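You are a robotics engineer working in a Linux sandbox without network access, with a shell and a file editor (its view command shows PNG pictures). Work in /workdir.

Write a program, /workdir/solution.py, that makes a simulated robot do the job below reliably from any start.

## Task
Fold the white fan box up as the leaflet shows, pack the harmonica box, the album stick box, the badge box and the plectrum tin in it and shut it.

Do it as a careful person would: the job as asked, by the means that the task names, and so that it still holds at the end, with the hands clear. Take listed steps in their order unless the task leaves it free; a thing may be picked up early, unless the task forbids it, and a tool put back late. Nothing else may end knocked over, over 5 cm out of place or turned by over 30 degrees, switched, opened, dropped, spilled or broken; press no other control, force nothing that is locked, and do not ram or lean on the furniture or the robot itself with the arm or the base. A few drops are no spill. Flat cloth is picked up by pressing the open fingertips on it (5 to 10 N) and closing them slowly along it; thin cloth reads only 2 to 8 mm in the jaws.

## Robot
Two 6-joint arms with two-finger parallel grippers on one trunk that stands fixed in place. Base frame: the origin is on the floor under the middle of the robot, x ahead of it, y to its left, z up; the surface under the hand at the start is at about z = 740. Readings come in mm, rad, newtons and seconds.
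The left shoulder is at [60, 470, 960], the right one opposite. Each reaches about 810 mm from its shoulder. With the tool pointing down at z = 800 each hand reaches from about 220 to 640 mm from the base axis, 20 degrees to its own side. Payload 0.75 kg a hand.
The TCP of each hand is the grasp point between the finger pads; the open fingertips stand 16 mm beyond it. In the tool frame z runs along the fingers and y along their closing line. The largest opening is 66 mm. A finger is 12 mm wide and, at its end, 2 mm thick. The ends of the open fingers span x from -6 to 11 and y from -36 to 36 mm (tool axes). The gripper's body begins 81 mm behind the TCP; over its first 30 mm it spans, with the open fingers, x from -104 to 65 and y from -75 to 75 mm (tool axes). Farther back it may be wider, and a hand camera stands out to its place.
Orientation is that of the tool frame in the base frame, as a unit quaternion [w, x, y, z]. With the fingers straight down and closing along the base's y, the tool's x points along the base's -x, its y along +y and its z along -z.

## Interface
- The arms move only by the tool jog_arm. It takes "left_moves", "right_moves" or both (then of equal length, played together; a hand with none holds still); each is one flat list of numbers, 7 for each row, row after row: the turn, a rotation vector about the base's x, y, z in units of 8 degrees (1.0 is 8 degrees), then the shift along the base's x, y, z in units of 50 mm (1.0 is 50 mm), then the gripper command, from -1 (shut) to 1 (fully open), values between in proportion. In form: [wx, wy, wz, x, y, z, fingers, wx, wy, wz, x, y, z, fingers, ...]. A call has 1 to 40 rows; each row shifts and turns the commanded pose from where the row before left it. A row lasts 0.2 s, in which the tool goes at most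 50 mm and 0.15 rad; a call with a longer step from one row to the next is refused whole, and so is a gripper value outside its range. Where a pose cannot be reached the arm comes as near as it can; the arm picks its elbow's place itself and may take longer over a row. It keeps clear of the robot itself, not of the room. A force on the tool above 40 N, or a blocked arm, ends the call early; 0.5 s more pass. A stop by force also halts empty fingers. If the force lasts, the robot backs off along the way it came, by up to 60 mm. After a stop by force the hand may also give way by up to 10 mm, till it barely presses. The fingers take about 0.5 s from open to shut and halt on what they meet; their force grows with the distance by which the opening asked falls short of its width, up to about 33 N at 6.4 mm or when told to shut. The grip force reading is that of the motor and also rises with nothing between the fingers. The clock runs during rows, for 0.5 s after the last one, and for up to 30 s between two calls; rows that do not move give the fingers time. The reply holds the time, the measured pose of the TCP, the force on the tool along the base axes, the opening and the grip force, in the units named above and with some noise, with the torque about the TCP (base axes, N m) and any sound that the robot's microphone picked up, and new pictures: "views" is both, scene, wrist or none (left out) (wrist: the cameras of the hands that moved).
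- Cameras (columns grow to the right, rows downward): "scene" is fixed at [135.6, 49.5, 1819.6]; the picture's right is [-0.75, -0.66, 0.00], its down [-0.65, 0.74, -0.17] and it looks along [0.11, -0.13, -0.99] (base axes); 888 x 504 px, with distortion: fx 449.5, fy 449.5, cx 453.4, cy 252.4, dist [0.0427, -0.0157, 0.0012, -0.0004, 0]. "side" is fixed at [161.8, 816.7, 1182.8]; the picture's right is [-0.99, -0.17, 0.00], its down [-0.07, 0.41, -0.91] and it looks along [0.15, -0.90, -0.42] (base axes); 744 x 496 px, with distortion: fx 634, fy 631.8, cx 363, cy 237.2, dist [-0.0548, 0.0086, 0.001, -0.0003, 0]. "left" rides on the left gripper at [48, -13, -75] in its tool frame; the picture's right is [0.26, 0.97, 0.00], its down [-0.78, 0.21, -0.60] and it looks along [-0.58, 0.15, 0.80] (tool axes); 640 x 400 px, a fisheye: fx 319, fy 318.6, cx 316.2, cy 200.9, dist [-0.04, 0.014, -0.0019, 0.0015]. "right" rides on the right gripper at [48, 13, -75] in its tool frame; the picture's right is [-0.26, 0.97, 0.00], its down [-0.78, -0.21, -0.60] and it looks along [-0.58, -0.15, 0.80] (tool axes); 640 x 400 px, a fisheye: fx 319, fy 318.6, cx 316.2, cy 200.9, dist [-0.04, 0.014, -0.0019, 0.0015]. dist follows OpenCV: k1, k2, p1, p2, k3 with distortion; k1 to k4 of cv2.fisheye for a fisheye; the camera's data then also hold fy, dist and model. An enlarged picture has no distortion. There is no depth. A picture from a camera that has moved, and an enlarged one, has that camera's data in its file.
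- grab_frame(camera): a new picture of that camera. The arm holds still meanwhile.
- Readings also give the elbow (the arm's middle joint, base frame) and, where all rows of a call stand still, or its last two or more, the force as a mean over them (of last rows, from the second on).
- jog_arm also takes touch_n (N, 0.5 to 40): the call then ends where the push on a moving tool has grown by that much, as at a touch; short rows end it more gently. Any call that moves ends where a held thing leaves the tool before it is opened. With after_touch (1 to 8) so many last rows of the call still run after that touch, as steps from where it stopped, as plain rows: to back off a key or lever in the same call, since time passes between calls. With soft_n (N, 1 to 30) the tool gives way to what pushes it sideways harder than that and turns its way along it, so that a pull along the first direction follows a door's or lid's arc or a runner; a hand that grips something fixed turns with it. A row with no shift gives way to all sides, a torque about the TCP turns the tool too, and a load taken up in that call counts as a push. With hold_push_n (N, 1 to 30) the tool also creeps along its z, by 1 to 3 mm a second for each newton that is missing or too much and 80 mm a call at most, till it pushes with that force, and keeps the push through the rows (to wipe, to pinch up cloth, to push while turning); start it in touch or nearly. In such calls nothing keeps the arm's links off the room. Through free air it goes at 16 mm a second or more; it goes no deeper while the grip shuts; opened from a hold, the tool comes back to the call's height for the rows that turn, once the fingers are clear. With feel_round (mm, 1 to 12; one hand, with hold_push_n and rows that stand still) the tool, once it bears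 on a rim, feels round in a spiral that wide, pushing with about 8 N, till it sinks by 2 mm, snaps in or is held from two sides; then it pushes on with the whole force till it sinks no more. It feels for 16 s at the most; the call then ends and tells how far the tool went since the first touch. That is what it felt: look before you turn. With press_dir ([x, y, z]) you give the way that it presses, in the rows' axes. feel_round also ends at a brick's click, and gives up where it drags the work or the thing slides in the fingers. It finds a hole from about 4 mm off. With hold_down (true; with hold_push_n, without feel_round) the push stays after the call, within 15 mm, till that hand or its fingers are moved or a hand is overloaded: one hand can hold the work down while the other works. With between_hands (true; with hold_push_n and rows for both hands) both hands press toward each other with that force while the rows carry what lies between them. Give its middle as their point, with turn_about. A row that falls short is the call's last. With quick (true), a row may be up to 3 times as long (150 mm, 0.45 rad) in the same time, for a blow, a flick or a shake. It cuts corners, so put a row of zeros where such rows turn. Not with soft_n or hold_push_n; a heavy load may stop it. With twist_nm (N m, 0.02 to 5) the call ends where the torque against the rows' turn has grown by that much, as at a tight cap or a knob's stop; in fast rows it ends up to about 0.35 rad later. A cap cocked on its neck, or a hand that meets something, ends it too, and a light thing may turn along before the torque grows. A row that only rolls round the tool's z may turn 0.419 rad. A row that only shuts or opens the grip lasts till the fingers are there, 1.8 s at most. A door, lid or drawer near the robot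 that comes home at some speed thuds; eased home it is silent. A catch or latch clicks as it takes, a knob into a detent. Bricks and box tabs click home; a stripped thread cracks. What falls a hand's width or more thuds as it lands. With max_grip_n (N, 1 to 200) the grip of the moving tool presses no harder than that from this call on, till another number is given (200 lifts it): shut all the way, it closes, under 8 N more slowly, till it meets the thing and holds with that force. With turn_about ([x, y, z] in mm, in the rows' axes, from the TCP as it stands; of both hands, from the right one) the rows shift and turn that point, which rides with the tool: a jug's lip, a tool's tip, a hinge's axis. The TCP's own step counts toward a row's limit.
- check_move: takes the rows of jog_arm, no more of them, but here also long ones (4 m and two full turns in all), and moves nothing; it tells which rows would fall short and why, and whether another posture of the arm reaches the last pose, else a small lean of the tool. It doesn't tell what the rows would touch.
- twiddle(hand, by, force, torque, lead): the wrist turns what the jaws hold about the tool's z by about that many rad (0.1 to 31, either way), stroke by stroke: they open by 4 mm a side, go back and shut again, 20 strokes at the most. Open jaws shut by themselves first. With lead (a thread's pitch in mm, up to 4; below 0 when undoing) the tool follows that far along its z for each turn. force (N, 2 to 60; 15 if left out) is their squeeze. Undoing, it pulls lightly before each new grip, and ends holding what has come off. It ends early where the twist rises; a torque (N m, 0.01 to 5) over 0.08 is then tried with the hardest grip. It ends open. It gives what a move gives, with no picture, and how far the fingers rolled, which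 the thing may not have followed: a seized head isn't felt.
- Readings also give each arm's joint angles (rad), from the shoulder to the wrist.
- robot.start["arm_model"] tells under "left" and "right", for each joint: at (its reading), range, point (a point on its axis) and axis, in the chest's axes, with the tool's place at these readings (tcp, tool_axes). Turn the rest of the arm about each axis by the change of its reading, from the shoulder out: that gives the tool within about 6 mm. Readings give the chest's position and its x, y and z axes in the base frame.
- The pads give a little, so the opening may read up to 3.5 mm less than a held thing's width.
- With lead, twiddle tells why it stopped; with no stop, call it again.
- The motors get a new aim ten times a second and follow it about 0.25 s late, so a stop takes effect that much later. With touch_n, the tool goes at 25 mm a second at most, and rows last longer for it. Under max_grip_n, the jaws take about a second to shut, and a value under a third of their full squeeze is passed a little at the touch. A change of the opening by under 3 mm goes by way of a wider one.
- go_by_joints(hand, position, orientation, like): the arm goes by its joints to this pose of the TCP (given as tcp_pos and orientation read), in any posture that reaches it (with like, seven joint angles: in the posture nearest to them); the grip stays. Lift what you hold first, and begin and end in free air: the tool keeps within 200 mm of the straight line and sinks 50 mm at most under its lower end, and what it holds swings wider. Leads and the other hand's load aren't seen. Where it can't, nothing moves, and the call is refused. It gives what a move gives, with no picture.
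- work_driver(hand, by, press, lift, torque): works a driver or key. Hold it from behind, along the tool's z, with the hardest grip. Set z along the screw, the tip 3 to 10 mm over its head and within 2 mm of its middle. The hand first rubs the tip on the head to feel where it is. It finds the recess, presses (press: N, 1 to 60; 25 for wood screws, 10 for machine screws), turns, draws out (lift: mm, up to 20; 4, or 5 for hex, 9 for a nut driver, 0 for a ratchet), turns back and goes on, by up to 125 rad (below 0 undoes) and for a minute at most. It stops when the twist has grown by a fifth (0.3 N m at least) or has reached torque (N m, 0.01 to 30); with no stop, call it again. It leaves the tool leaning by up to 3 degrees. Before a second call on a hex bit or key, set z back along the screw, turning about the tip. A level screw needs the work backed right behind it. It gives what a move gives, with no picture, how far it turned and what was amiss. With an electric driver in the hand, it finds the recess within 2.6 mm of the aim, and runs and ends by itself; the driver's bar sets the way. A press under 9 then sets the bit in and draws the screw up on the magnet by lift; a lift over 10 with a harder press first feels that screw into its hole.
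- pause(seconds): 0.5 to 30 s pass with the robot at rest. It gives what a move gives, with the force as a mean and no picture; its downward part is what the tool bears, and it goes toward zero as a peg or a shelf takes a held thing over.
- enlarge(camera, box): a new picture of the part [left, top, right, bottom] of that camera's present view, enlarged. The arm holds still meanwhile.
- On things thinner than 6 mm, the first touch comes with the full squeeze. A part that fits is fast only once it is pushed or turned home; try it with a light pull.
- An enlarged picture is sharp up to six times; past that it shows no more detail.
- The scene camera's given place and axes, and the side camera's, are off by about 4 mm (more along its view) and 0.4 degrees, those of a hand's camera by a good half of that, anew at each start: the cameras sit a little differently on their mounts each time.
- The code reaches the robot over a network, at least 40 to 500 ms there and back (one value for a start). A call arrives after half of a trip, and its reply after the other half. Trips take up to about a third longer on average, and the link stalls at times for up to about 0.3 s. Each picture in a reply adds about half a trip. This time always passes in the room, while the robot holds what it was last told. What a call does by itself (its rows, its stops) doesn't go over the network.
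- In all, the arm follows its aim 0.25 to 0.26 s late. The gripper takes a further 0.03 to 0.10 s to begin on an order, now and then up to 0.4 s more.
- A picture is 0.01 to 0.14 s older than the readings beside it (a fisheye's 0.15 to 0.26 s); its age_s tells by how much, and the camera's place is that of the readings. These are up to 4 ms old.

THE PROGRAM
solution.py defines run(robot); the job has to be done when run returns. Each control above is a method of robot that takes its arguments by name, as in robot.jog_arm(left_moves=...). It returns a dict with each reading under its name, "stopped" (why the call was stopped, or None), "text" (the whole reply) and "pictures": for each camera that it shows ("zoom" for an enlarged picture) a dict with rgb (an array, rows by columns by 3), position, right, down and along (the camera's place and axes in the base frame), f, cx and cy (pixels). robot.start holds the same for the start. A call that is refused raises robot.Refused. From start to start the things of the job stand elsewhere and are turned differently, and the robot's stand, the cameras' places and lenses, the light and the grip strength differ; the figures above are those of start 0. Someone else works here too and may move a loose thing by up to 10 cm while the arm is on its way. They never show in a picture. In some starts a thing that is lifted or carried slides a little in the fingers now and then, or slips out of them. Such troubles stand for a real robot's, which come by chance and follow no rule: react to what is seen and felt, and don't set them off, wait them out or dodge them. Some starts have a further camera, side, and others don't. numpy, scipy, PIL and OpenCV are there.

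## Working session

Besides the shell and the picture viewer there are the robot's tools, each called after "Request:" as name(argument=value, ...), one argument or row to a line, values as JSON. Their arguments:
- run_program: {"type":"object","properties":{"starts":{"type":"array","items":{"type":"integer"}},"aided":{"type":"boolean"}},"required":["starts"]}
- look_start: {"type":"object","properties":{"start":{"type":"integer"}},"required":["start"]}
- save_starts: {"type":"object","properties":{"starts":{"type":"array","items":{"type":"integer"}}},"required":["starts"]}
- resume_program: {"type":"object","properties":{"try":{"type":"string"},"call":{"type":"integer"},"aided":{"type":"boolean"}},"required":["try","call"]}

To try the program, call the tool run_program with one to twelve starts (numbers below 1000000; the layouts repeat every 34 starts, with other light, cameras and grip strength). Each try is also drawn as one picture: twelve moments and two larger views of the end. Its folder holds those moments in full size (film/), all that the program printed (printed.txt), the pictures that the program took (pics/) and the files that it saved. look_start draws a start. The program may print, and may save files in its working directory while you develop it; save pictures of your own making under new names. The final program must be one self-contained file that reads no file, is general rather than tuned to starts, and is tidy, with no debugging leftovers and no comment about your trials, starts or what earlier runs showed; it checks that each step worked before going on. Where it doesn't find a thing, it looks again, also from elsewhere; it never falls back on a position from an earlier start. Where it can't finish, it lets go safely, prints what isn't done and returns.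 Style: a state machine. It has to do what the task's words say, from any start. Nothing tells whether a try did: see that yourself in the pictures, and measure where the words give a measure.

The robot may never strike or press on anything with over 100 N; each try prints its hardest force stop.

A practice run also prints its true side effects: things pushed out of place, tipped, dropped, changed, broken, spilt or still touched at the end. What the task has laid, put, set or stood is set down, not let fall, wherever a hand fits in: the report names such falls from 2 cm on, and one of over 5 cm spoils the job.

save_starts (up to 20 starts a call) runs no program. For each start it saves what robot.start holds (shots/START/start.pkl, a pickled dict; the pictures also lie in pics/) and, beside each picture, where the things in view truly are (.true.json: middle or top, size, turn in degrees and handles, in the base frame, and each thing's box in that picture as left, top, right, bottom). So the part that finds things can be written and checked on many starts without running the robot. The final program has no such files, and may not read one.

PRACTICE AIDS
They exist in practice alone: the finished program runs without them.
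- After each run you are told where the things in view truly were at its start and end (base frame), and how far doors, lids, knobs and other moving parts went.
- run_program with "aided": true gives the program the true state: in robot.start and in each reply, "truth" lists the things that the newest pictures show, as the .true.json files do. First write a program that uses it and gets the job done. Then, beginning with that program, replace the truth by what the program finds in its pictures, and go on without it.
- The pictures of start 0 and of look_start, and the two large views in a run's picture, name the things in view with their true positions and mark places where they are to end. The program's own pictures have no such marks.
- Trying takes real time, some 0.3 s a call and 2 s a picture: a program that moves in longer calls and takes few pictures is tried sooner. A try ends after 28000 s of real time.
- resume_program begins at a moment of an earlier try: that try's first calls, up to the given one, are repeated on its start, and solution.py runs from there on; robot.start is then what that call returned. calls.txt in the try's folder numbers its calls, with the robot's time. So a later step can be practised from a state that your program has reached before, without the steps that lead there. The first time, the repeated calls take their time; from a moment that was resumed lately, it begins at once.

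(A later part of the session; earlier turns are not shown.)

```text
truly, at the start (base frame, mm): white fan box middle [462.0, -79.0, 750.0], turned 0.0 degrees; harmonica box middle [565.0, 291.0, 760.0], turned 94.0 degrees; white fan box inside top [462.0, -77.0, 752.0], turned 0.0 degrees; album stick box middle [546.0, -330.0, 758.0], turned -28.0 degrees; badge box middle [571.0, -401.0, 758.0], turned 6.0 degrees; plectrum tin middle [446.0, 361.0, 758.0], turned -163.0 degrees; white fan box left front ear middle [347.0, -176.0, 750.0], turned to -0.0 degrees (shut 90.0, open 0.0); white fan box inner wall middle [462.0, -233.0, 750.0], turned to -0.0 degrees (shut 90.0, open 0.0); white fan box wall top middle [462.0, -205.0, 750.0], turned to -0.0 degrees (shut 90.0, open 0.0); white fan box left lid wing middle [358.0, 114.0, 750.0], turned to 0.0 degrees (shut 90.0, open 0.0); white fan box front wall middle [462.0, -176.0, 750.0], turned to -0.0 degrees (shut 90.0, open 0.0); white fan box left side middle [347.0, -79.0, 750.0], turned to 0.0 degrees (shut 90.0, open 0.0); white fan box left back ear middle [348.0, 18.0, 750.0], turned to 0.0 degrees (shut 90.0, open 0.0); white fan box lid middle [462.0, 110.0, 750.0], turned to 0.0 degrees (shut 90.0, open 0.0); white fan box lid flap middle [462.0, 198.0, 750.0], turned to 0.0 degrees (shut 90.0, open 0.0); white fan box right front ear middle [576.0, -176.0, 750.0], turned to -0.0 degrees (shut 90.0, open 0.0)
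truly, at the end (base frame, mm): white fan box middle [408.0, -87.0, 750.0], turned -2.0 degrees; harmonica box middle [412.0, -43.0, 763.0], turned 178.0 degrees; white fan box inside top [408.0, -85.0, 752.0], turned -2.0 degrees; album stick box middle [404.0, -103.0, 761.0], turned 88.0 degrees; badge box middle [353.0, -96.0, 761.0], turned -1.0 degrees; plectrum tin middle [458.0, -98.0, 761.0], turned -121.0 degrees; white fan box left front ear middle [346.0, -154.0, 776.0], turned to 89.6 degrees (shut 90.0, open 0.0); white fan box left side middle [318.0, -84.0, 776.0], turned to 89.2 degrees (shut 90.0, open 0.0); white fan box left lid wing middle [323.0, -81.0, 783.0], turned to 89.4 degrees (shut 90.0, open 0.0); white fan box wall top middle [406.0, -155.0, 802.0], turned to 85.0 degrees (shut 90.0, open 0.0); white fan box lid flap middle [406.0, -147.0, 781.0], turned to 87.6 degrees (shut 90.0, open 0.0); white fan box front wall middle [406.0, -159.0, 776.0], turned to 89.5 degrees (shut 90.0, open 0.0); white fan box inner wall middle [406.0, -151.0, 777.0], turned to 94.2 degrees (shut 90.0, open 0.0); white fan box left back ear middle [349.0, -17.0, 776.0], turned to 89.6 degrees (shut 90.0, open 0.0); white fan box lid middle [408.0, -80.0, 802.0], turned to 92.0 degrees (shut 90.0, open 0.0); white fan box right front ear middle [466.0, -157.0, 776.0], turned to 89.6 degrees (shut 90.0, open 0.0)
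truly, parts that move: white fan box left front ear turns from 90 (shut) to 0 (open) degrees: -0 at the start, -1 to 132.7 on the way, 89.6 at the end; white fan box inner wall turns from 90 (shut) to 0 (open) degrees: -0 at the start, -0.4 to 109 on the way, 94.2 at the end; white fan box wall top turns from 90 (shut) to 0 (open) degrees: -0 at the start, -0 to 98 on the way, 85 at the end; white fan box left lid wing turns from 90 (shut) to 0 (open) degrees: 0 at the start, 0 to 172 on the way, 89.4 at the end; white fan box front wall turns from 90 (shut) to 0 (open) degrees: -0 at the start, -0 to 97.6 on the way, 89.5 at the end; white fan box left side turns from 90 (shut) to 0 (open) degrees: 0 at the start, 0 to 90 on the way, 89.2 at the end; white fan box left back ear turns from 90 (shut) to 0 (open) degrees: 0 at the start, -1 to 172 on the way, 89.6 at the end; white fan box lid turns from 90 (shut) to 0 (open) degrees: 0 at the start, -0.8 to 92 on the way, 92 at the end
pack: the left hand is not where it was sent
pack: the harmonica box is not squarely between the fingers
The box is folded, packed and shut.

start 67: the program ran to its end; ended at 859 s after 435 calls; force stops 0; side effects: none; picture: runs/073_start67/film.png
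truly, at the start (base frame, mm): white fan box middle [412.0, -129.0, 750.0], turned 0.0 degrees; harmonica box middle [437.0, 259.0, 760.0], turned 109.0 degrees; white fan box inside top [412.0, -127.0, 752.0], turned 0.0 degrees; album stick box middle [541.0, -389.0, 758.0], turned 84.0 degrees; badge box middle [269.0, -382.0, 758.0], turned -34.0 degrees; plectrum tin middle [272.0, 222.0, 758.0], turned -108.0 degrees; white fan box left lid wing middle [308.0, 64.0, 750.0], turned to 0.0 degrees (shut 90.0, open 0.0); white fan box left back ear middle [298.0, -32.0, 750.0], turned to 0.0 degrees (shut 90.0, open 0.0); white fan box lid middle [412.0, 61.0, 750.0], turned to 0.0 degrees (shut 90.0, open 0.0); white fan box back wall middle [412.0, -31.0, 750.0], turned to -0.0 degrees (shut 90.0, open 0.0); packing project board middle [397.0, -70.0, 744.0], turned -90.0 degrees; white fan box lid flap middle [412.0, 148.0, 750.0], turned to 0.0 degrees (shut 90.0, open 0.0); white fan box inner wall middle [412.0, -283.0, 750.0], turned to -0.0 degrees (shut 90.0, open 0.0); white fan box wall top middle [412.0, -255.0, 750.0], turned to -0.0 degrees (shut 90.0, open 0.0); white fan box left side middle [297.0, -129.0, 750.0], turned to 0.0 degrees (shut 90.0, open 0.0); white fan box right lid wing middle [516.0, 64.0, 750.0], turned to 0.0 degrees (shut 90.0, open 0.0)
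truly, at the end (base frame, mm): white fan box middle [396.0, -99.0, 750.0], turned 0.0 degrees; harmonica box middle [400.0, -55.0, 763.0], turned -180.0 degrees; white fan box inside top [396.0, -97.0, 752.0], turned 0.0 degrees; album stick box middle [392.0, -116.0, 761.0], turned 90.0 degrees; badge box middle [345.0, -110.0, 761.0], turned -89.0 degrees; plectrum tin middle [447.0, -111.0, 761.0], turned -26.0 degrees; white fan box left side middle [307.0, -99.0, 776.0], turned to 89.3 degrees (shut 90.0, open 0.0); white fan box left front ear middle [336.0, -167.0, 776.0], turned to 89.6 degrees (shut 90.0, open 0.0); white fan box left lid wing middle [311.0, -95.0, 782.0], turned to 89.7 degrees (shut 90.0, open 0.0); white fan box wall top middle [396.0, -167.0, 802.0], turned to 83.0 degrees (shut 90.0, open 0.0); white fan box front wall middle [396.0, -171.0, 776.0], turned to 89.5 degrees (shut 90.0, open 0.0); white fan box lid flap middle [396.0, -159.0, 780.0], turned to 87.1 degrees (shut 90.0, open 0.0); white fan box inner wall middle [396.0, -163.0, 777.0], turned to 96.1 degrees (shut 90.0, open 0.0); white fan box left back ear middle [335.0, -31.0, 776.0], turned to 89.6 degrees (shut 90.0, open 0.0); white fan box lid middle [396.0, -92.0, 801.0], turned to 92.6 degrees (shut 90.0, open 0.0); packing project board middle [397.0, -70.0, 744.0], turned -90.0 degrees
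truly, parts that move: white fan box left lid wing turns from 90 (shut) to 0 (open) degrees: 0 at the start, 0 to 172 on the way, 89.7 at the end; white fan box left back ear turns from 90 (shut) to 0 (open) degrees: 0 at the start, -0.8 to 172 on the way, 89.6 at the end; white fan box lid turns from 90 (shut) to 0 (open) degrees: 0 at the start, -1.3 to 92.6 on the way, 92.6 at the end; white fan box back wall turns from 90 (shut) to 0 (open) degrees: -0 at the start, -0.2 to 90.6 on the way, 86.9 at the end; white fan box lid flap turns from 90 (shut) to 0 (open) degrees: 0 at the start, 0 to 120.6 on the way, 87.1 at the end; white fan box inner wall turns from 90 (shut) to 0 (open) degrees: -0 at the start, -0.5 to 108.4 on the way, 96.1 at the end; white fan box wall top turns from 90 (shut) to 0 (open) degrees: -0 at the start, -0 to 98.3 on the way, 83 at the end; white fan box left side turns from 90 (shut) to 0 (open) degrees: 0 at the start, 0 to 90.3 on the way, 89.3 at the end
roll: go_by_joints was refused: it found no way there; nothing moved
roll: go_by_joints was refused: it found no way there; nothing moved
roll: go_by_joints was refused: it found no way there; nothing moved
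The box is folded, packed and shut.

start 34: the program ran to its end; ended at 640 s after 356 calls; force stops 0; side effects: none; picture: runs/073_start34/film.png
truly, at the start (base frame, mm): white fan box middle [412.0, -129.0, 750.0], turned 0.0 degrees; harmonica box middle [359.0, 318.0, 760.0], turned 108.0 degrees; white fan box inside top [412.0, -127.0, 752.0], turned 0.0 degrees; album stick box middle [311.0, -363.0, 758.0], turned -176.0 degrees; badge box middle [394.0, -443.0, 758.0], turned -158.0 degrees; plectrum tin middle [282.0, 212.0, 758.0], turned -55.0 degrees; white fan box left lid wing middle [308.0, 64.0, 750.0], turned to 0.0 degrees (shut 90.0, open 0.0); white fan box lid middle [412.0, 61.0, 750.0], turned to 0.0 degrees (shut 90.0, open 0.0); white fan box lid flap middle [412.0, 148.0, 750.0], turned to 0.0 degrees (shut 90.0, open 0.0); white fan box inner wall middle [412.0, -283.0, 750.0], turned to -0.0 degrees (shut 90.0, open 0.0); white fan box wall top middle [412.0, -255.0, 750.0], turned to -0.0 degrees (shut 90.0, open 0.0); white fan box left back ear middle [298.0, -32.0, 750.0], turned to 0.0 degrees (shut 90.0, open 0.0); white fan box front wall middle [412.0, -226.0, 750.0], turned to -0.0 degrees (shut 90.0, open 0.0); white fan box back wall middle [412.0, -31.0, 750.0], turned to -0.0 degrees (shut 90.0, open 0.0); white fan box right front ear middle [527.0, -226.0, 750.0], turned to -0.0 degrees (shut 90.0, open 0.0); packing project board middle [397.0, -70.0, 744.0], turned -90.0 degrees
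truly, at the end (base frame, mm): white fan box middle [407.0, -93.0, 750.0], turned -1.0 degrees; harmonica box middle [414.0, -48.0, 763.0], turned 179.0 degrees; white fan box inside top [407.0, -91.0, 752.0], turned -1.0 degrees; album stick box middle [403.0, -110.0, 761.0], turned -91.0 degrees; badge box middle [354.0, -105.0, 761.0], turned 179.0 degrees; plectrum tin middle [457.0, -108.0, 761.0], turned 27.0 degrees; white fan box left front ear middle [346.0, -161.0, 776.0], turned to 89.6 degrees (shut 90.0, open 0.0); white fan box left side middle [317.0, -92.0, 776.0], turned to 89.4 degrees (shut 90.0, open 0.0); white fan box left lid wing middle [322.0, -88.0, 781.0], turned to 89.2 degrees (shut 90.0, open 0.0); white fan box wall top middle [406.0, -162.0, 802.0], turned to 85.1 degrees (shut 90.0, open 0.0); white fan box front wall middle [406.0, -165.0, 776.0], turned to 89.5 degrees (shut 90.0, open 0.0); white fan box inner wall middle [406.0, -158.0, 777.0], turned to 94.0 degrees (shut 90.0, open 0.0); white fan box lid flap middle [406.0, -153.0, 779.0], turned to 86.6 degrees (shut 90.0, open 0.0); white fan box left back ear middle [347.0, -24.0, 776.0], turned to 89.6 degrees (shut 90.0, open 0.0); white fan box lid middle [407.0, -86.0, 801.0], turned to 93.2 degrees (shut 90.0, open 0.0); packing project board middle [396.0, -70.0, 744.0], turned -90.0 degrees
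truly, parts that move: white fan box left lid wing turns from 90 (shut) to 0 (open) degrees: 0 at the start, 0 to 172 on the way, 89.2 at the end; white fan box lid turns from 90 (shut) to 0 (open) degrees: 0 at the start, -0.9 to 93.2 on the way, 93.2 at the end; white fan box lid flap turns from 90 (shut) to 0 (open) degrees: 0 at the start, 0 to 124.2 on the way, 86.6 at the end; white fan box inner wall turns from 90 (shut) to 0 (open) degrees: -0 at the start, -0.3 to 108.5 on the way, 94 at the end; white fan box wall top turns from 90 (shut) to 0 (open) degrees: -0 at the start, -0 to 97.7 on the way, 85.1 at the end; white fan box left back ear turns from 90 (shut) to 0 (open) degrees: 0 at the start, -1.2 to 172 on the way, 89.6 at the end; white fan box front wall turns from 90 (shut) to 0 (open) degrees: -0 at the start, -0 to 99.2 on the way, 89.5 at the end; white fan box back wall turns from 90 (shut) to 0 (open) degrees: -0 at the start, -0.2 to 90.6 on the way, 86.7 at the end
The box is folded, packed and shut.

start 50: the program ran to its end; ended at 895 s after 395 calls; force stops 0; side effects: none; picture: runs/073_start50/film.png
truly, at the start (base frame, mm): white fan box middle [352.0, -26.0, 750.0], turned 0.0 degrees; harmonica box middle [426.0, 330.0, 760.0], turned -152.0 degrees; white fan box inside top [352.0, -24.0, 752.0], turned 0.0 degrees; album stick box middle [465.0, -314.0, 758.0], turned -162.0 degrees; badge box middle [217.0, -307.0, 758.0], turned 101.0 degrees; plectrum tin middle [314.0, 319.0, 758.0], turned 42.0 degrees; white fan box lid middle [351.0, 163.0, 750.0], turned to 0.0 degrees (shut 90.0, open 0.0); white fan box right lid wing middle [455.0, 166.0, 750.0], turned to 0.0 degrees (shut 90.0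, open 0.0); white fan box back wall middle [352.0, 71.0, 750.0], turned to -0.0 degrees (shut 90.0, open 0.0); white fan box lid flap middle [351.0, 251.0, 750.0], turned to 0.0 degrees (shut 90.0, open 0.0); white fan box right back ear middle [466.0, 71.0, 750.0], turned to 0.0 degrees (shut 90.0, open 0.0); white fan box left lid wing middle [248.0, 166.0, 750.0], turned to 0.0 degrees (shut 90.0, open 0.0); packing project board middle [337.0, 33.0, 744.0], turned -90.0 degrees; white fan box wall top middle [352.0, -152.0, 750.0], turned to -0.0 degrees (shut 90.0, open 0.0); white fan box front wall middle [352.0, -123.0, 750.0], turned to -0.0 degrees (shut 90.0, open 0.0); white fan box inner wall middle [352.0, -181.0, 750.0], turned to -0.0 degrees (shut 90.0, open 0.0)
truly, at the end (base frame, mm): white fan box middle [397.0, -89.0, 750.0], turned 2.0 degrees; harmonica box middle [397.0, -45.0, 763.0], turned 2.0 degrees; white fan box inside top [397.0, -87.0, 752.0], turned 2.0 degrees; album stick box middle [393.0, -106.0, 761.0], turned -89.0 degrees; badge box middle [343.0, -103.0, 761.0], turned 92.0 degrees; plectrum tin middle [443.0, -100.0, 761.0], turned 143.0 degrees; white fan box left side middle [307.0, -92.0, 776.0], turned to 88.9 degrees (shut 90.0, open 0.0); white fan box left front ear middle [339.0, -160.0, 777.0], turned to 89.6 degrees (shut 90.0, open 0.0); white fan box left lid wing middle [308.0, 1.0, 860.0], turned to 89.7 degrees (shut 90.0, open 0.0); white fan box wall top middle [399.0, -157.0, 802.0], turned to 82.9 degrees (shut 90.0, open 0.0); white fan box left back ear middle [333.0, -25.0, 777.0], turned to 93.7 degrees (shut 90.0, open 0.0); white fan box front wall middle [400.0, -161.0, 776.0], turned to 89.5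 degrees (shut 90.0, open 0.0); white fan box inner wall middle [399.0, -154.0, 777.0], turned to 96.3 degrees (shut 90.0, open 0.0); white fan box lid flap middle [393.0, 13.0, 934.0], turned to 55.5 degrees (shut 90.0, open 0.0); white fan box lid middle [392.0, 23.0, 855.0], turned to 36.3 degrees (shut 90.0, open 0.0); packing project board middle [336.0, 32.0, 744.0], turned -90.0 degrees
truly, parts that move: white fan box lid turns from 90 (shut) to 0 (open) degrees: 0 at the start, -1.1 to 67.7 on the way, 36.3 at the end; white fan box right lid wing turns from 90 (shut) to 0 (open) degrees: 0 at the start, 0 to 172 on the way, 95.5 at the end; white fan box back wall turns from 90 (shut) to 0 (open) degrees: -0 at the start, -0.2 to 90.6 on the way, 48.1 at the end; white fan box lid flap turns from 90 (shut) to 0 (open) degrees: 0 at the start, 0 to 116.7 on the way, 55.5 at the end; white fan box right back ear turns from 90 (shut) to 0 (open) degrees: 0 at the start, -0.3 to 172 on the way, 93.2 at the end; white fan box left lid wing turns from 90 (shut) to 0 (open) degrees: 0 at the start, 0 to 172 on the way, 89.7 at the end; white fan box wall top turns from 90 (shut) to 0 (open) degrees: -0 at the start, -0 to 98.2 on the way, 82.9 at the end; white fan box front wall turns from 90 (shut) to 0 (open) degrees: -0 at the start, -0 to 98.3 on the way, 89.5 at the end
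shut: the box is not to be seen
shut: the box is not to be seen
shut: the box is not to be seen
shut: the box is not to be seen
shut: the box is not to be seen
Not done: the box is packed but not shut.
```

```bash
cd /workdir; wc -l src/*.py; ls runs | tail -20
```

```text
   378 src/a.py
   427 src/b.py
   450 src/c.py
    35 src/collect.py
   606 src/d.py
   118 src/dev.py
  2014 total
065_start10
066_start17
067_start10
068_start10
069_start17
070_start17
071_start17
072_start17
073_start34
073_start36
073_start37
073_start38
073_start41
073_start43
073_start45
073_start48
073_start49
073_start50
073_start60
073_start67
```

```bash
cd /workdir; cat src/a.py
```

```text
"""Fold the white fan box, pack the four things into it and shut it.

Lengths are in mm, forces in N, angles in degrees unless a name says otherwise.
The box frame has its origin under the middle of the box's floor, X pointing
away from the robot, Y toward the lid and Z up.
"""
import re
from collections import Counter
from dataclasses import dataclass, field, replace
from itertools import product

import cv2
import numpy as np
from scipy.optimize import least_squares
from scipy.spatial.transform import Rotation

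X, Y, Z = np.eye(3)
ZERO = np.zeros(3)
HANDS = ("left", "right")
OTHER = {"left": "right", "right": "left"}
OPEN = 66.0                     # widest opening of the jaws
TIP = 16.0                      # fingertips beyond the TCP
JOINTS = [0, 1, 3, 4, 5, 6]     # the joints that move, among the seven that are read


class Fault(Exception):
    """A step did not have the effect that it should have."""


# ---------------------------------------------------------------- geometry

def vec(*values):
    return np.array(values, float)


def norm(v):
    return float(np.linalg.norm(v))


def unit(v):
    return np.asarray(v, float) / norm(v)


def cos_sin(angle):
    return np.cos(np.radians(angle)), np.sin(np.radians(angle))


def rot(rotvec):
    angle = norm(rotvec)
    if angle < 1e-12:
        return np.eye(3)
    x, y, z = np.asarray(rotvec) / angle
    k = np.array([[0, -z, y], [z, 0, -x], [-y, x, 0]])
    return np.eye(3) + np.sin(angle) * k + (1 - np.cos(angle)) * k @ k


def turn(axis, angle):
    return rot(axis * np.radians(angle))


def rotvec(matrix):
    return Rotation.from_matrix(matrix).as_rotvec()


def tool(azimuth, tilt):
    """Tool axes with the fingers down, tilted toward an azimuth and closing across it."""
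    return turn(Z, azimuth) @ turn(Y, -tilt) @ np.diag([-1.0, 1.0, -1.0])


@dataclass
class Pose:
    p: np.ndarray
    R: np.ndarray

    def __matmul__(self, other):
        return Pose(self.p + self.R @ other.p, self.R @ other.R)

    def __call__(self, points):
        return np.asarray(points, float) @ self.R.T + self.p

    def inverse(self):
        return Pose(-self.R.T @ self.p, self.R.T)

    def nudged(self, change):
        """Shifted (mm) and turned (degrees) in its own axes."""
        return self @ Pose(change[:3], rot(np.radians(change[3:6])))


# ---------------------------------------------------------------- the arms

class Chain:
    """Kinematics of one arm, up to the point between its fingertips."""

    def __init__(self, model, chest):
        self.at = np.array(model["at"])[JOINTS]
        self.limits = np.array(model["range"])[JOINTS]
        self.axes = np.array([chest.R @ unit(model["axis"][i]) for i in JOINTS])
        self.points = chest(np.array(model["point"])[JOINTS])
        axes = Rotation.from_matrix(chest.R @ np.array(model["tool_axes"]).T).as_matrix()
        self.home = Pose(chest(model["tcp"]) + TIP * axes[:, 2], axes)

    def links(self, q):
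        """Fingertip pose, and every joint's axis and place."""
        R, t = np.eye(3), np.zeros(3)
        axes, points = np.empty((6, 3)), np.empty((6, 3))
        for i in range(6):
            axes[i], points[i] = R @ self.axes[i], R @ self.points[i] + t
            r = rot(self.axes[i] * (q[i] - self.at[i]))
            t, R = t + R @ (self.points[i] - r @ self.points[i]), R @ r
        return Pose(t, R) @ self.home, axes, points

    def forward(self, q):
        return self.links(q)[0]

    def inverse(self, pose):
        """Elbow-up joint angles for a pose, and how far they fall short of it."""
        shoulder, elbow, wrist = self.points[[1, 2, 4]]
        upper, fore = norm(elbow - shoulder), norm(wrist - elbow)

        def spread(w):
            r = min(norm(w), upper + fore - 0.1)
            rise = np.arccos(np.clip((upper**2 + r**2 - fore**2) / (2 * upper * r), -1, 1))
            bend = np.arccos(np.clip((r**2 - upper**2 - fore**2) / (2 * upper * fore), -1, 1))
            return vec(np.arctan2(w[1], w[0]) * self.axes[0, 2], np.arccos(w[2] / norm(w)) - rise, bend)

        change = pose.R @ self.home.R.T
        w = pose.p + change @ (wrist - self.home.p) - shoulder
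        zero = self.at[:3] - spread(wrist - shoulder)
        q = np.zeros(6)
        for _ in range(60):
            q[:3] = zero + spread(w)
            if q[1] < self.limits[1, 1] - 0.01:
                break
            w[:2] *= 0.997
        arm = np.eye(3)
        for i in range(3):
            arm = arm @ rot(self.axes[i] * (q[i] - self.at[i]))
        basis = np.array([self.axes[3], self.axes[4], np.cross(self.axes[3], self.axes[4])]).T
        m = basis.T @ arm.T @ change @ rot(self.axes[4] * self.at[4]) @ basis
        q[3:] = (np.arctan2(m[1, 0], -m[2, 0]) + self.at[3], np.arccos(np.clip(m[0, 0], -1, 1)),
                 np.arctan2(m[0, 1], m[0, 2]) + self.at[5])
        q[3:] = (q[3:] + np.pi) % (2 * np.pi) - np.pi
        q = np.clip(q, self.limits[:, 0], self.limits[:, 1])
        got = self.forward(q)
        return q, norm(got.p - pose.p) + 200 * norm(rotvec(got.R @ pose.R.T))


@dataclass
class Aim:
    """A waypoint of the fingertips. What is left out stays as it was."""
    p: np.ndarray = None
    R: np.ndarray = None
    opening: float = None
    force: np.ndarray = None    # to be exerted there
    speed: float = None         # mm a row
    firm: np.ndarray = None     # keeps the joints' friction loaded along this direction
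    swing: bool = False         # go by the joints, though no lower than a straight line's lower end


class Arm:
    """One soft arm: its calibration, and the commands that bring it where it should be."""
    STIFFNESS = vec(90, 320, 220, 80, 100, 15)                      # N m / rad
    PLAY = vec(5, 5.2, 8.5, 2.5, 2.8, 7.5) / 1000                   # rad lost to friction
    PLAY_BY_LOAD = vec(0, 0.85, 0, 0, 0, 0) / 1000
    SAG = vec(-0.7, 3.5, 7, 1, 0.7, -2) / 1000
    SAG_BY_LOAD = vec(0, 2, 0, 6, 9, 0) / 1000
    TURN = 0.115                                                    # rad a row

    def __init__(self, chain):
        self.chain = chain
        self.offset = np.zeros(6)       # true less read joint angles, rad
        self.mount = np.zeros(6)        # the hand camera's place less its nominal one
        self.trim = np.zeros(6)
        self.lead = np.zeros(6)
        self.read = self.q = self.loaded = self.command = chain.at
        self.aim = Aim(chain.home.p, chain.home.R, OPEN, ZERO)
        self.force, self.torque, self.opening = ZERO, ZERO, OPEN

    def take(self, reply, hand):
        w, x, y, z = reply[hand + "_orientation"]
        R = Rotation.from_quat([x, y, z, w]).as_matrix()
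        self.reported = Pose(np.array(reply[hand + "_tcp_pos"]) + TIP * R[:, 2], R)
        q, short = self.chain.inverse(self.reported)
        self.read = q if short < 1.5 else np.array(reply[hand + "_joint angles"])[JOINTS]
        self.force, self.torque = np.array(reply[hand + "_wrist_force"]), np.array(reply[hand + "_ft_torque"])
        self.opening = reply[hand + "_gripper_width"]

    @property
    def pose(self):
        return self.chain.forward(self.read + self.offset)

    def cost(self, pose):
        """How awkward a pose is for the arm; 10 or more when it is out of reach."""
        q, short = self.chain.inverse(pose)
        stretch = norm(self.chain.links(q)[2][4] - self.chain.points[1])
        return (10 * short + abs(q[3]) + 0.5 * abs(q[5]) + 4 * max(0, 0.6 - q[4]) + 4 * max(0, q[4] - 1.9)
                + 20 * max(0, abs(q[5]) - 2.6) + max(0, stretch - 570) / 5)

    def reaches(self, pose):
        q, short = self.chain.inverse(pose)
        return short < 1 and q[1] - self.offset[1] < self.chain.limits[1, 1] - 0.03

    @property
    def error(self):
        return self.pose.p - self.aim.p

    @staticmethod
    def weight(tip, axes, points):
        """The torque that the arm's own weight puts on each joint."""
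        masses = [(0.8, (points[1] + points[2]) / 2, 1), (0.9, (points[2] + points[4]) / 2, 3),
                  (0.9, 0.6 * points[4] + 0.4 * tip.p - 8 * tip.R[:, 0], 5)]
        return sum(-0.0098 * kg * np.cross(axes, at - points)[:, 2] * (np.arange(6) <= last) for kg, at, last in masses)

    def drive(self, q, aim):
        """Set the joint command that gives q and the aim's force, despite sag and friction."""
        tip, axes, points = self.chain.links(q)
        jacobian, weight = np.cross(axes, tip.p - points), self.weight(tip, axes, points)
        loaded = q + jacobian @ aim.force / 1000 / self.STIFFNESS
        if aim.firm is None:
            self.lead = np.clip(self.lead + (loaded - self.loaded) / 0.001, -1, 1)
        else:
            self.lead = np.clip(np.sign(jacobian @ aim.firm) + (q - self.q) / 0.002, -1, 1)
        self.q, self.loaded, self.aim = q, loaded, aim
        self.command = (loaded - self.offset - self.trim - self.SAG - self.SAG_BY_LOAD * weight
                        + self.lead * (self.PLAY + self.PLAY_BY_LOAD * abs(weight)))

    def plan(self, way):
        """One (joint angles, aim) for each row along the waypoints."""
        rows, q, last = [], self.q, self.aim
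        for aim in way:
            aim = replace(aim, **{k: getattr(last, k) for k in ("p", "R", "opening", "force")
                                  if getattr(aim, k) is None})
            speed, twist = aim.speed or 33, rotvec(aim.R @ last.R.T)
            if aim.swing:
                end = self.chain.inverse(aim)[0]
                poses = [self.chain.forward(q + (end - q) * t) for t in np.linspace(0, 1, 9)]
                count = max(abs(end - q).max() / 0.2, *(
                    8 * max(norm(a.p - b.p) / speed, norm(rotvec(a.R @ b.R.T)) / self.TURN)
                    for a, b in zip(poses, poses[1:])))
            else:
                count = max(norm(aim.p - last.p) / speed, norm(twist) / self.TURN)
            count = int(np.ceil(max(count, norm(aim.force - last.force) / 8, 1) - 1e-6))
            for t in np.arange(1, count + 1) / count:
                if aim.swing:
                    joints = q + (end - q) * t
                    pose = self.chain.forward(joints)
                    if pose.p[2] < min(last.p[2], aim.p[2]) - 1:
                        pose.p[2] = min(last.p[2], aim.p[2]) - 1
                        joints = self.chain.inverse(pose)[0]
                else:
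                    pose = Pose(last.p + (aim.p - last.p) * t, rot(twist * t) @ last.R)
                    joints = self.chain.inverse(pose)[0]
                rows.append((joints, Aim(pose.p, pose.R, last.opening + (aim.opening - last.opening) * t,
                                         last.force + (aim.force - last.force) * t, firm=aim.firm)))
            q, last = rows[-1]
        return rows

    def row(self, q, aim):
        before = self.chain.forward(self.command)
        self.drive(q, aim)
        after = self.chain.forward(self.command)
        shift = after.p - before.p - TIP * (after.R - before.R)[:, 2]
        return [*(rotvec(after.R @ before.R.T) / np.radians(8)), *(shift / 50),
                np.clip(2 * aim.opening / OPEN - 1, -1, 1)]

    def give_way(self):
        """Aim at the place where the arm stands, as the robot does after a stop."""
        self.lead = np.zeros(6)
        self.q = self.loaded = self.read + self.offset
        self.aim, self.command = Aim(self.pose.p, self.pose.R, self.aim.opening, ZERO), self.read


class Rig:
    """The robot: both arms, the cameras and the microphone."""

    def __init__(self, robot):
        self.robot = robot
        chest = Pose(np.array(robot.start["chest position"], float),
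                     Rotation.from_matrix(np.array(robot.start["chest axes"]).T).as_matrix())
        self.arms = {h: Arm(Chain(robot.start["arm_model"][h], chest)) for h in HANDS}
        self.scene = robot.start["pictures"]["scene"]
        self.scene_fix = Pose(ZERO, np.eye(3))
        self.white = {"scene": white_of(self.scene)}
        self.clicks = 0
        self.take(robot.start)
        for arm in self.arms.values():
            arm.give_way()

    def take(self, reply):
        for hand, arm in self.arms.items():
            if hand + "_tcp_pos" in reply:
                arm.take(reply, hand)
        self.clicks += sum(line.count("click") for line in reply["text"].splitlines() if "heard" in line)
        return reply

    def call(self, name, **arguments):
        try:
            return self.take(getattr(self.robot, name)(**arguments))
        except self.robot.Refused as refusal:
            raise Fault(f"{name} was refused: {refusal}") from None

    def anchor(self, hand, pose):
        """Go to a pose in free air by an absolute command, from which the rows then count."""
        arm = self.arms[hand]
        arm.trim = np.zeros(6)
        arm.drive(arm.chain.inverse(pose)[0], Aim(pose.p, pose.R, arm.aim.opening, ZERO))
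        self.send_command(hand)

    def send_command(self, hand):
        arm = self.arms[hand]
        sent = arm.chain.forward(arm.command)
        x, y, z, w = Rotation.from_matrix(sent.R).as_quat().tolist()
        self.call("go_by_joints", hand=hand, position=(sent.p - TIP * sent.R[:, 2]).tolist(),
                  orientation=[w, x, y, z], like=np.insert(arm.command, 2, 0).tolist())

    def move(self, rest=0, settle=False, loaded=False, **ways):
        """Lead one or both hands along waypoints; with settle, learn from where they end in free air.

        Card that slides out of the jaws also stops a call, which matters only to a loaded hand.
        """
        plans = {h: self.arms[h].plan(way) for h, way in ways.items()}
        done, count = 0, max(map(len, plans.values())) + rest
        while done < count:
            arguments, steps = {}, range(done, min(done + 40, count))
            before = {hand: dict(vars(self.arms[hand])) for hand in plans}
            for hand, plan in plans.items():
                rows = np.array([self.arms[hand].row(*plan[min(i, len(plan) - 1)]) for i in steps])
                arguments[hand + "_moves"] = rows.ravel().tolist()
                if max(map(norm, rows[:, :3])) > 1.07 or max(map(norm, rows[:, 3:6])) > 0.995:
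                    arguments["quick"] = True
            reply = self.call("jog_arm", **arguments)
            if reply["stopped"]:
                if loaded or "left the tool" not in reply["stopped"]:
                    for arm in self.arms.values():
                        arm.give_way()
                    raise Fault(reply["stopped"])
                row = re.search(r"row (\d+)", reply["stopped"])
                steps = steps[:int(row[1])] if row else steps
                for hand, plan in plans.items():
                    vars(self.arms[hand]).update(before[hand])
                    for i in steps:
                        self.arms[hand].drive(*plan[min(i, len(plan) - 1)])
                for hand in HANDS:
                    self.send_command(hand)
            for mm, rad in re.findall(r"short by ([\d.]+) mm and ([\d.]+) rad", reply["text"]):
                if float(mm) > 6 or float(rad) > 0.07:
                    raise Fault("a hand fell short of its aim")
            done += len(steps)
        if settle:
            for hand in plans:
                arm = self.arms[hand]
                if norm(arm.chain.forward(arm.q).p - arm.pose.p) > 15:
                    raise Fault(f"the {hand} hand is not where it was sent")
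                arm.trim = arm.trim + 0.7 * (arm.read + arm.offset - arm.q)

    def go(self, hand, *way, **options):
        self.move(**{hand: way}, **options)

    def hand_view(self, hand):
        picture = self.call("grab_frame", camera=hand)["pictures"][hand]
        arm = self.arms[hand]
        seat = arm.reported.inverse() @ camera_pose(picture)
        white = self.white.setdefault(hand, white_of(picture))
        return View(picture, arm.pose @ seat.nudged(arm.mount), white, hand, arm.read, seat)

    def scene_view(self, around=None):
        """The whole scene picture, or the part of it around some points, enlarged."""
        if around is None:
            picture = self.call("grab_frame", camera="scene")["pictures"]["scene"]
        else:
            whole = View(self.scene, self.scene_fix @ camera_pose(self.scene), None)
            uv = whole.project(around)
            box = np.clip([uv.min(0), uv.max(0)], 0, whole.size).astype(int)
            if (box[1] - box[0]).min() < 16:
                return self.scene_view()
            picture = self.call("enlarge", camera="scene", box=box.ravel().tolist())["pictures"]["zoom"]
        return View(picture, self.scene_fix @ camera_pose(picture), self.white["scene"])
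```

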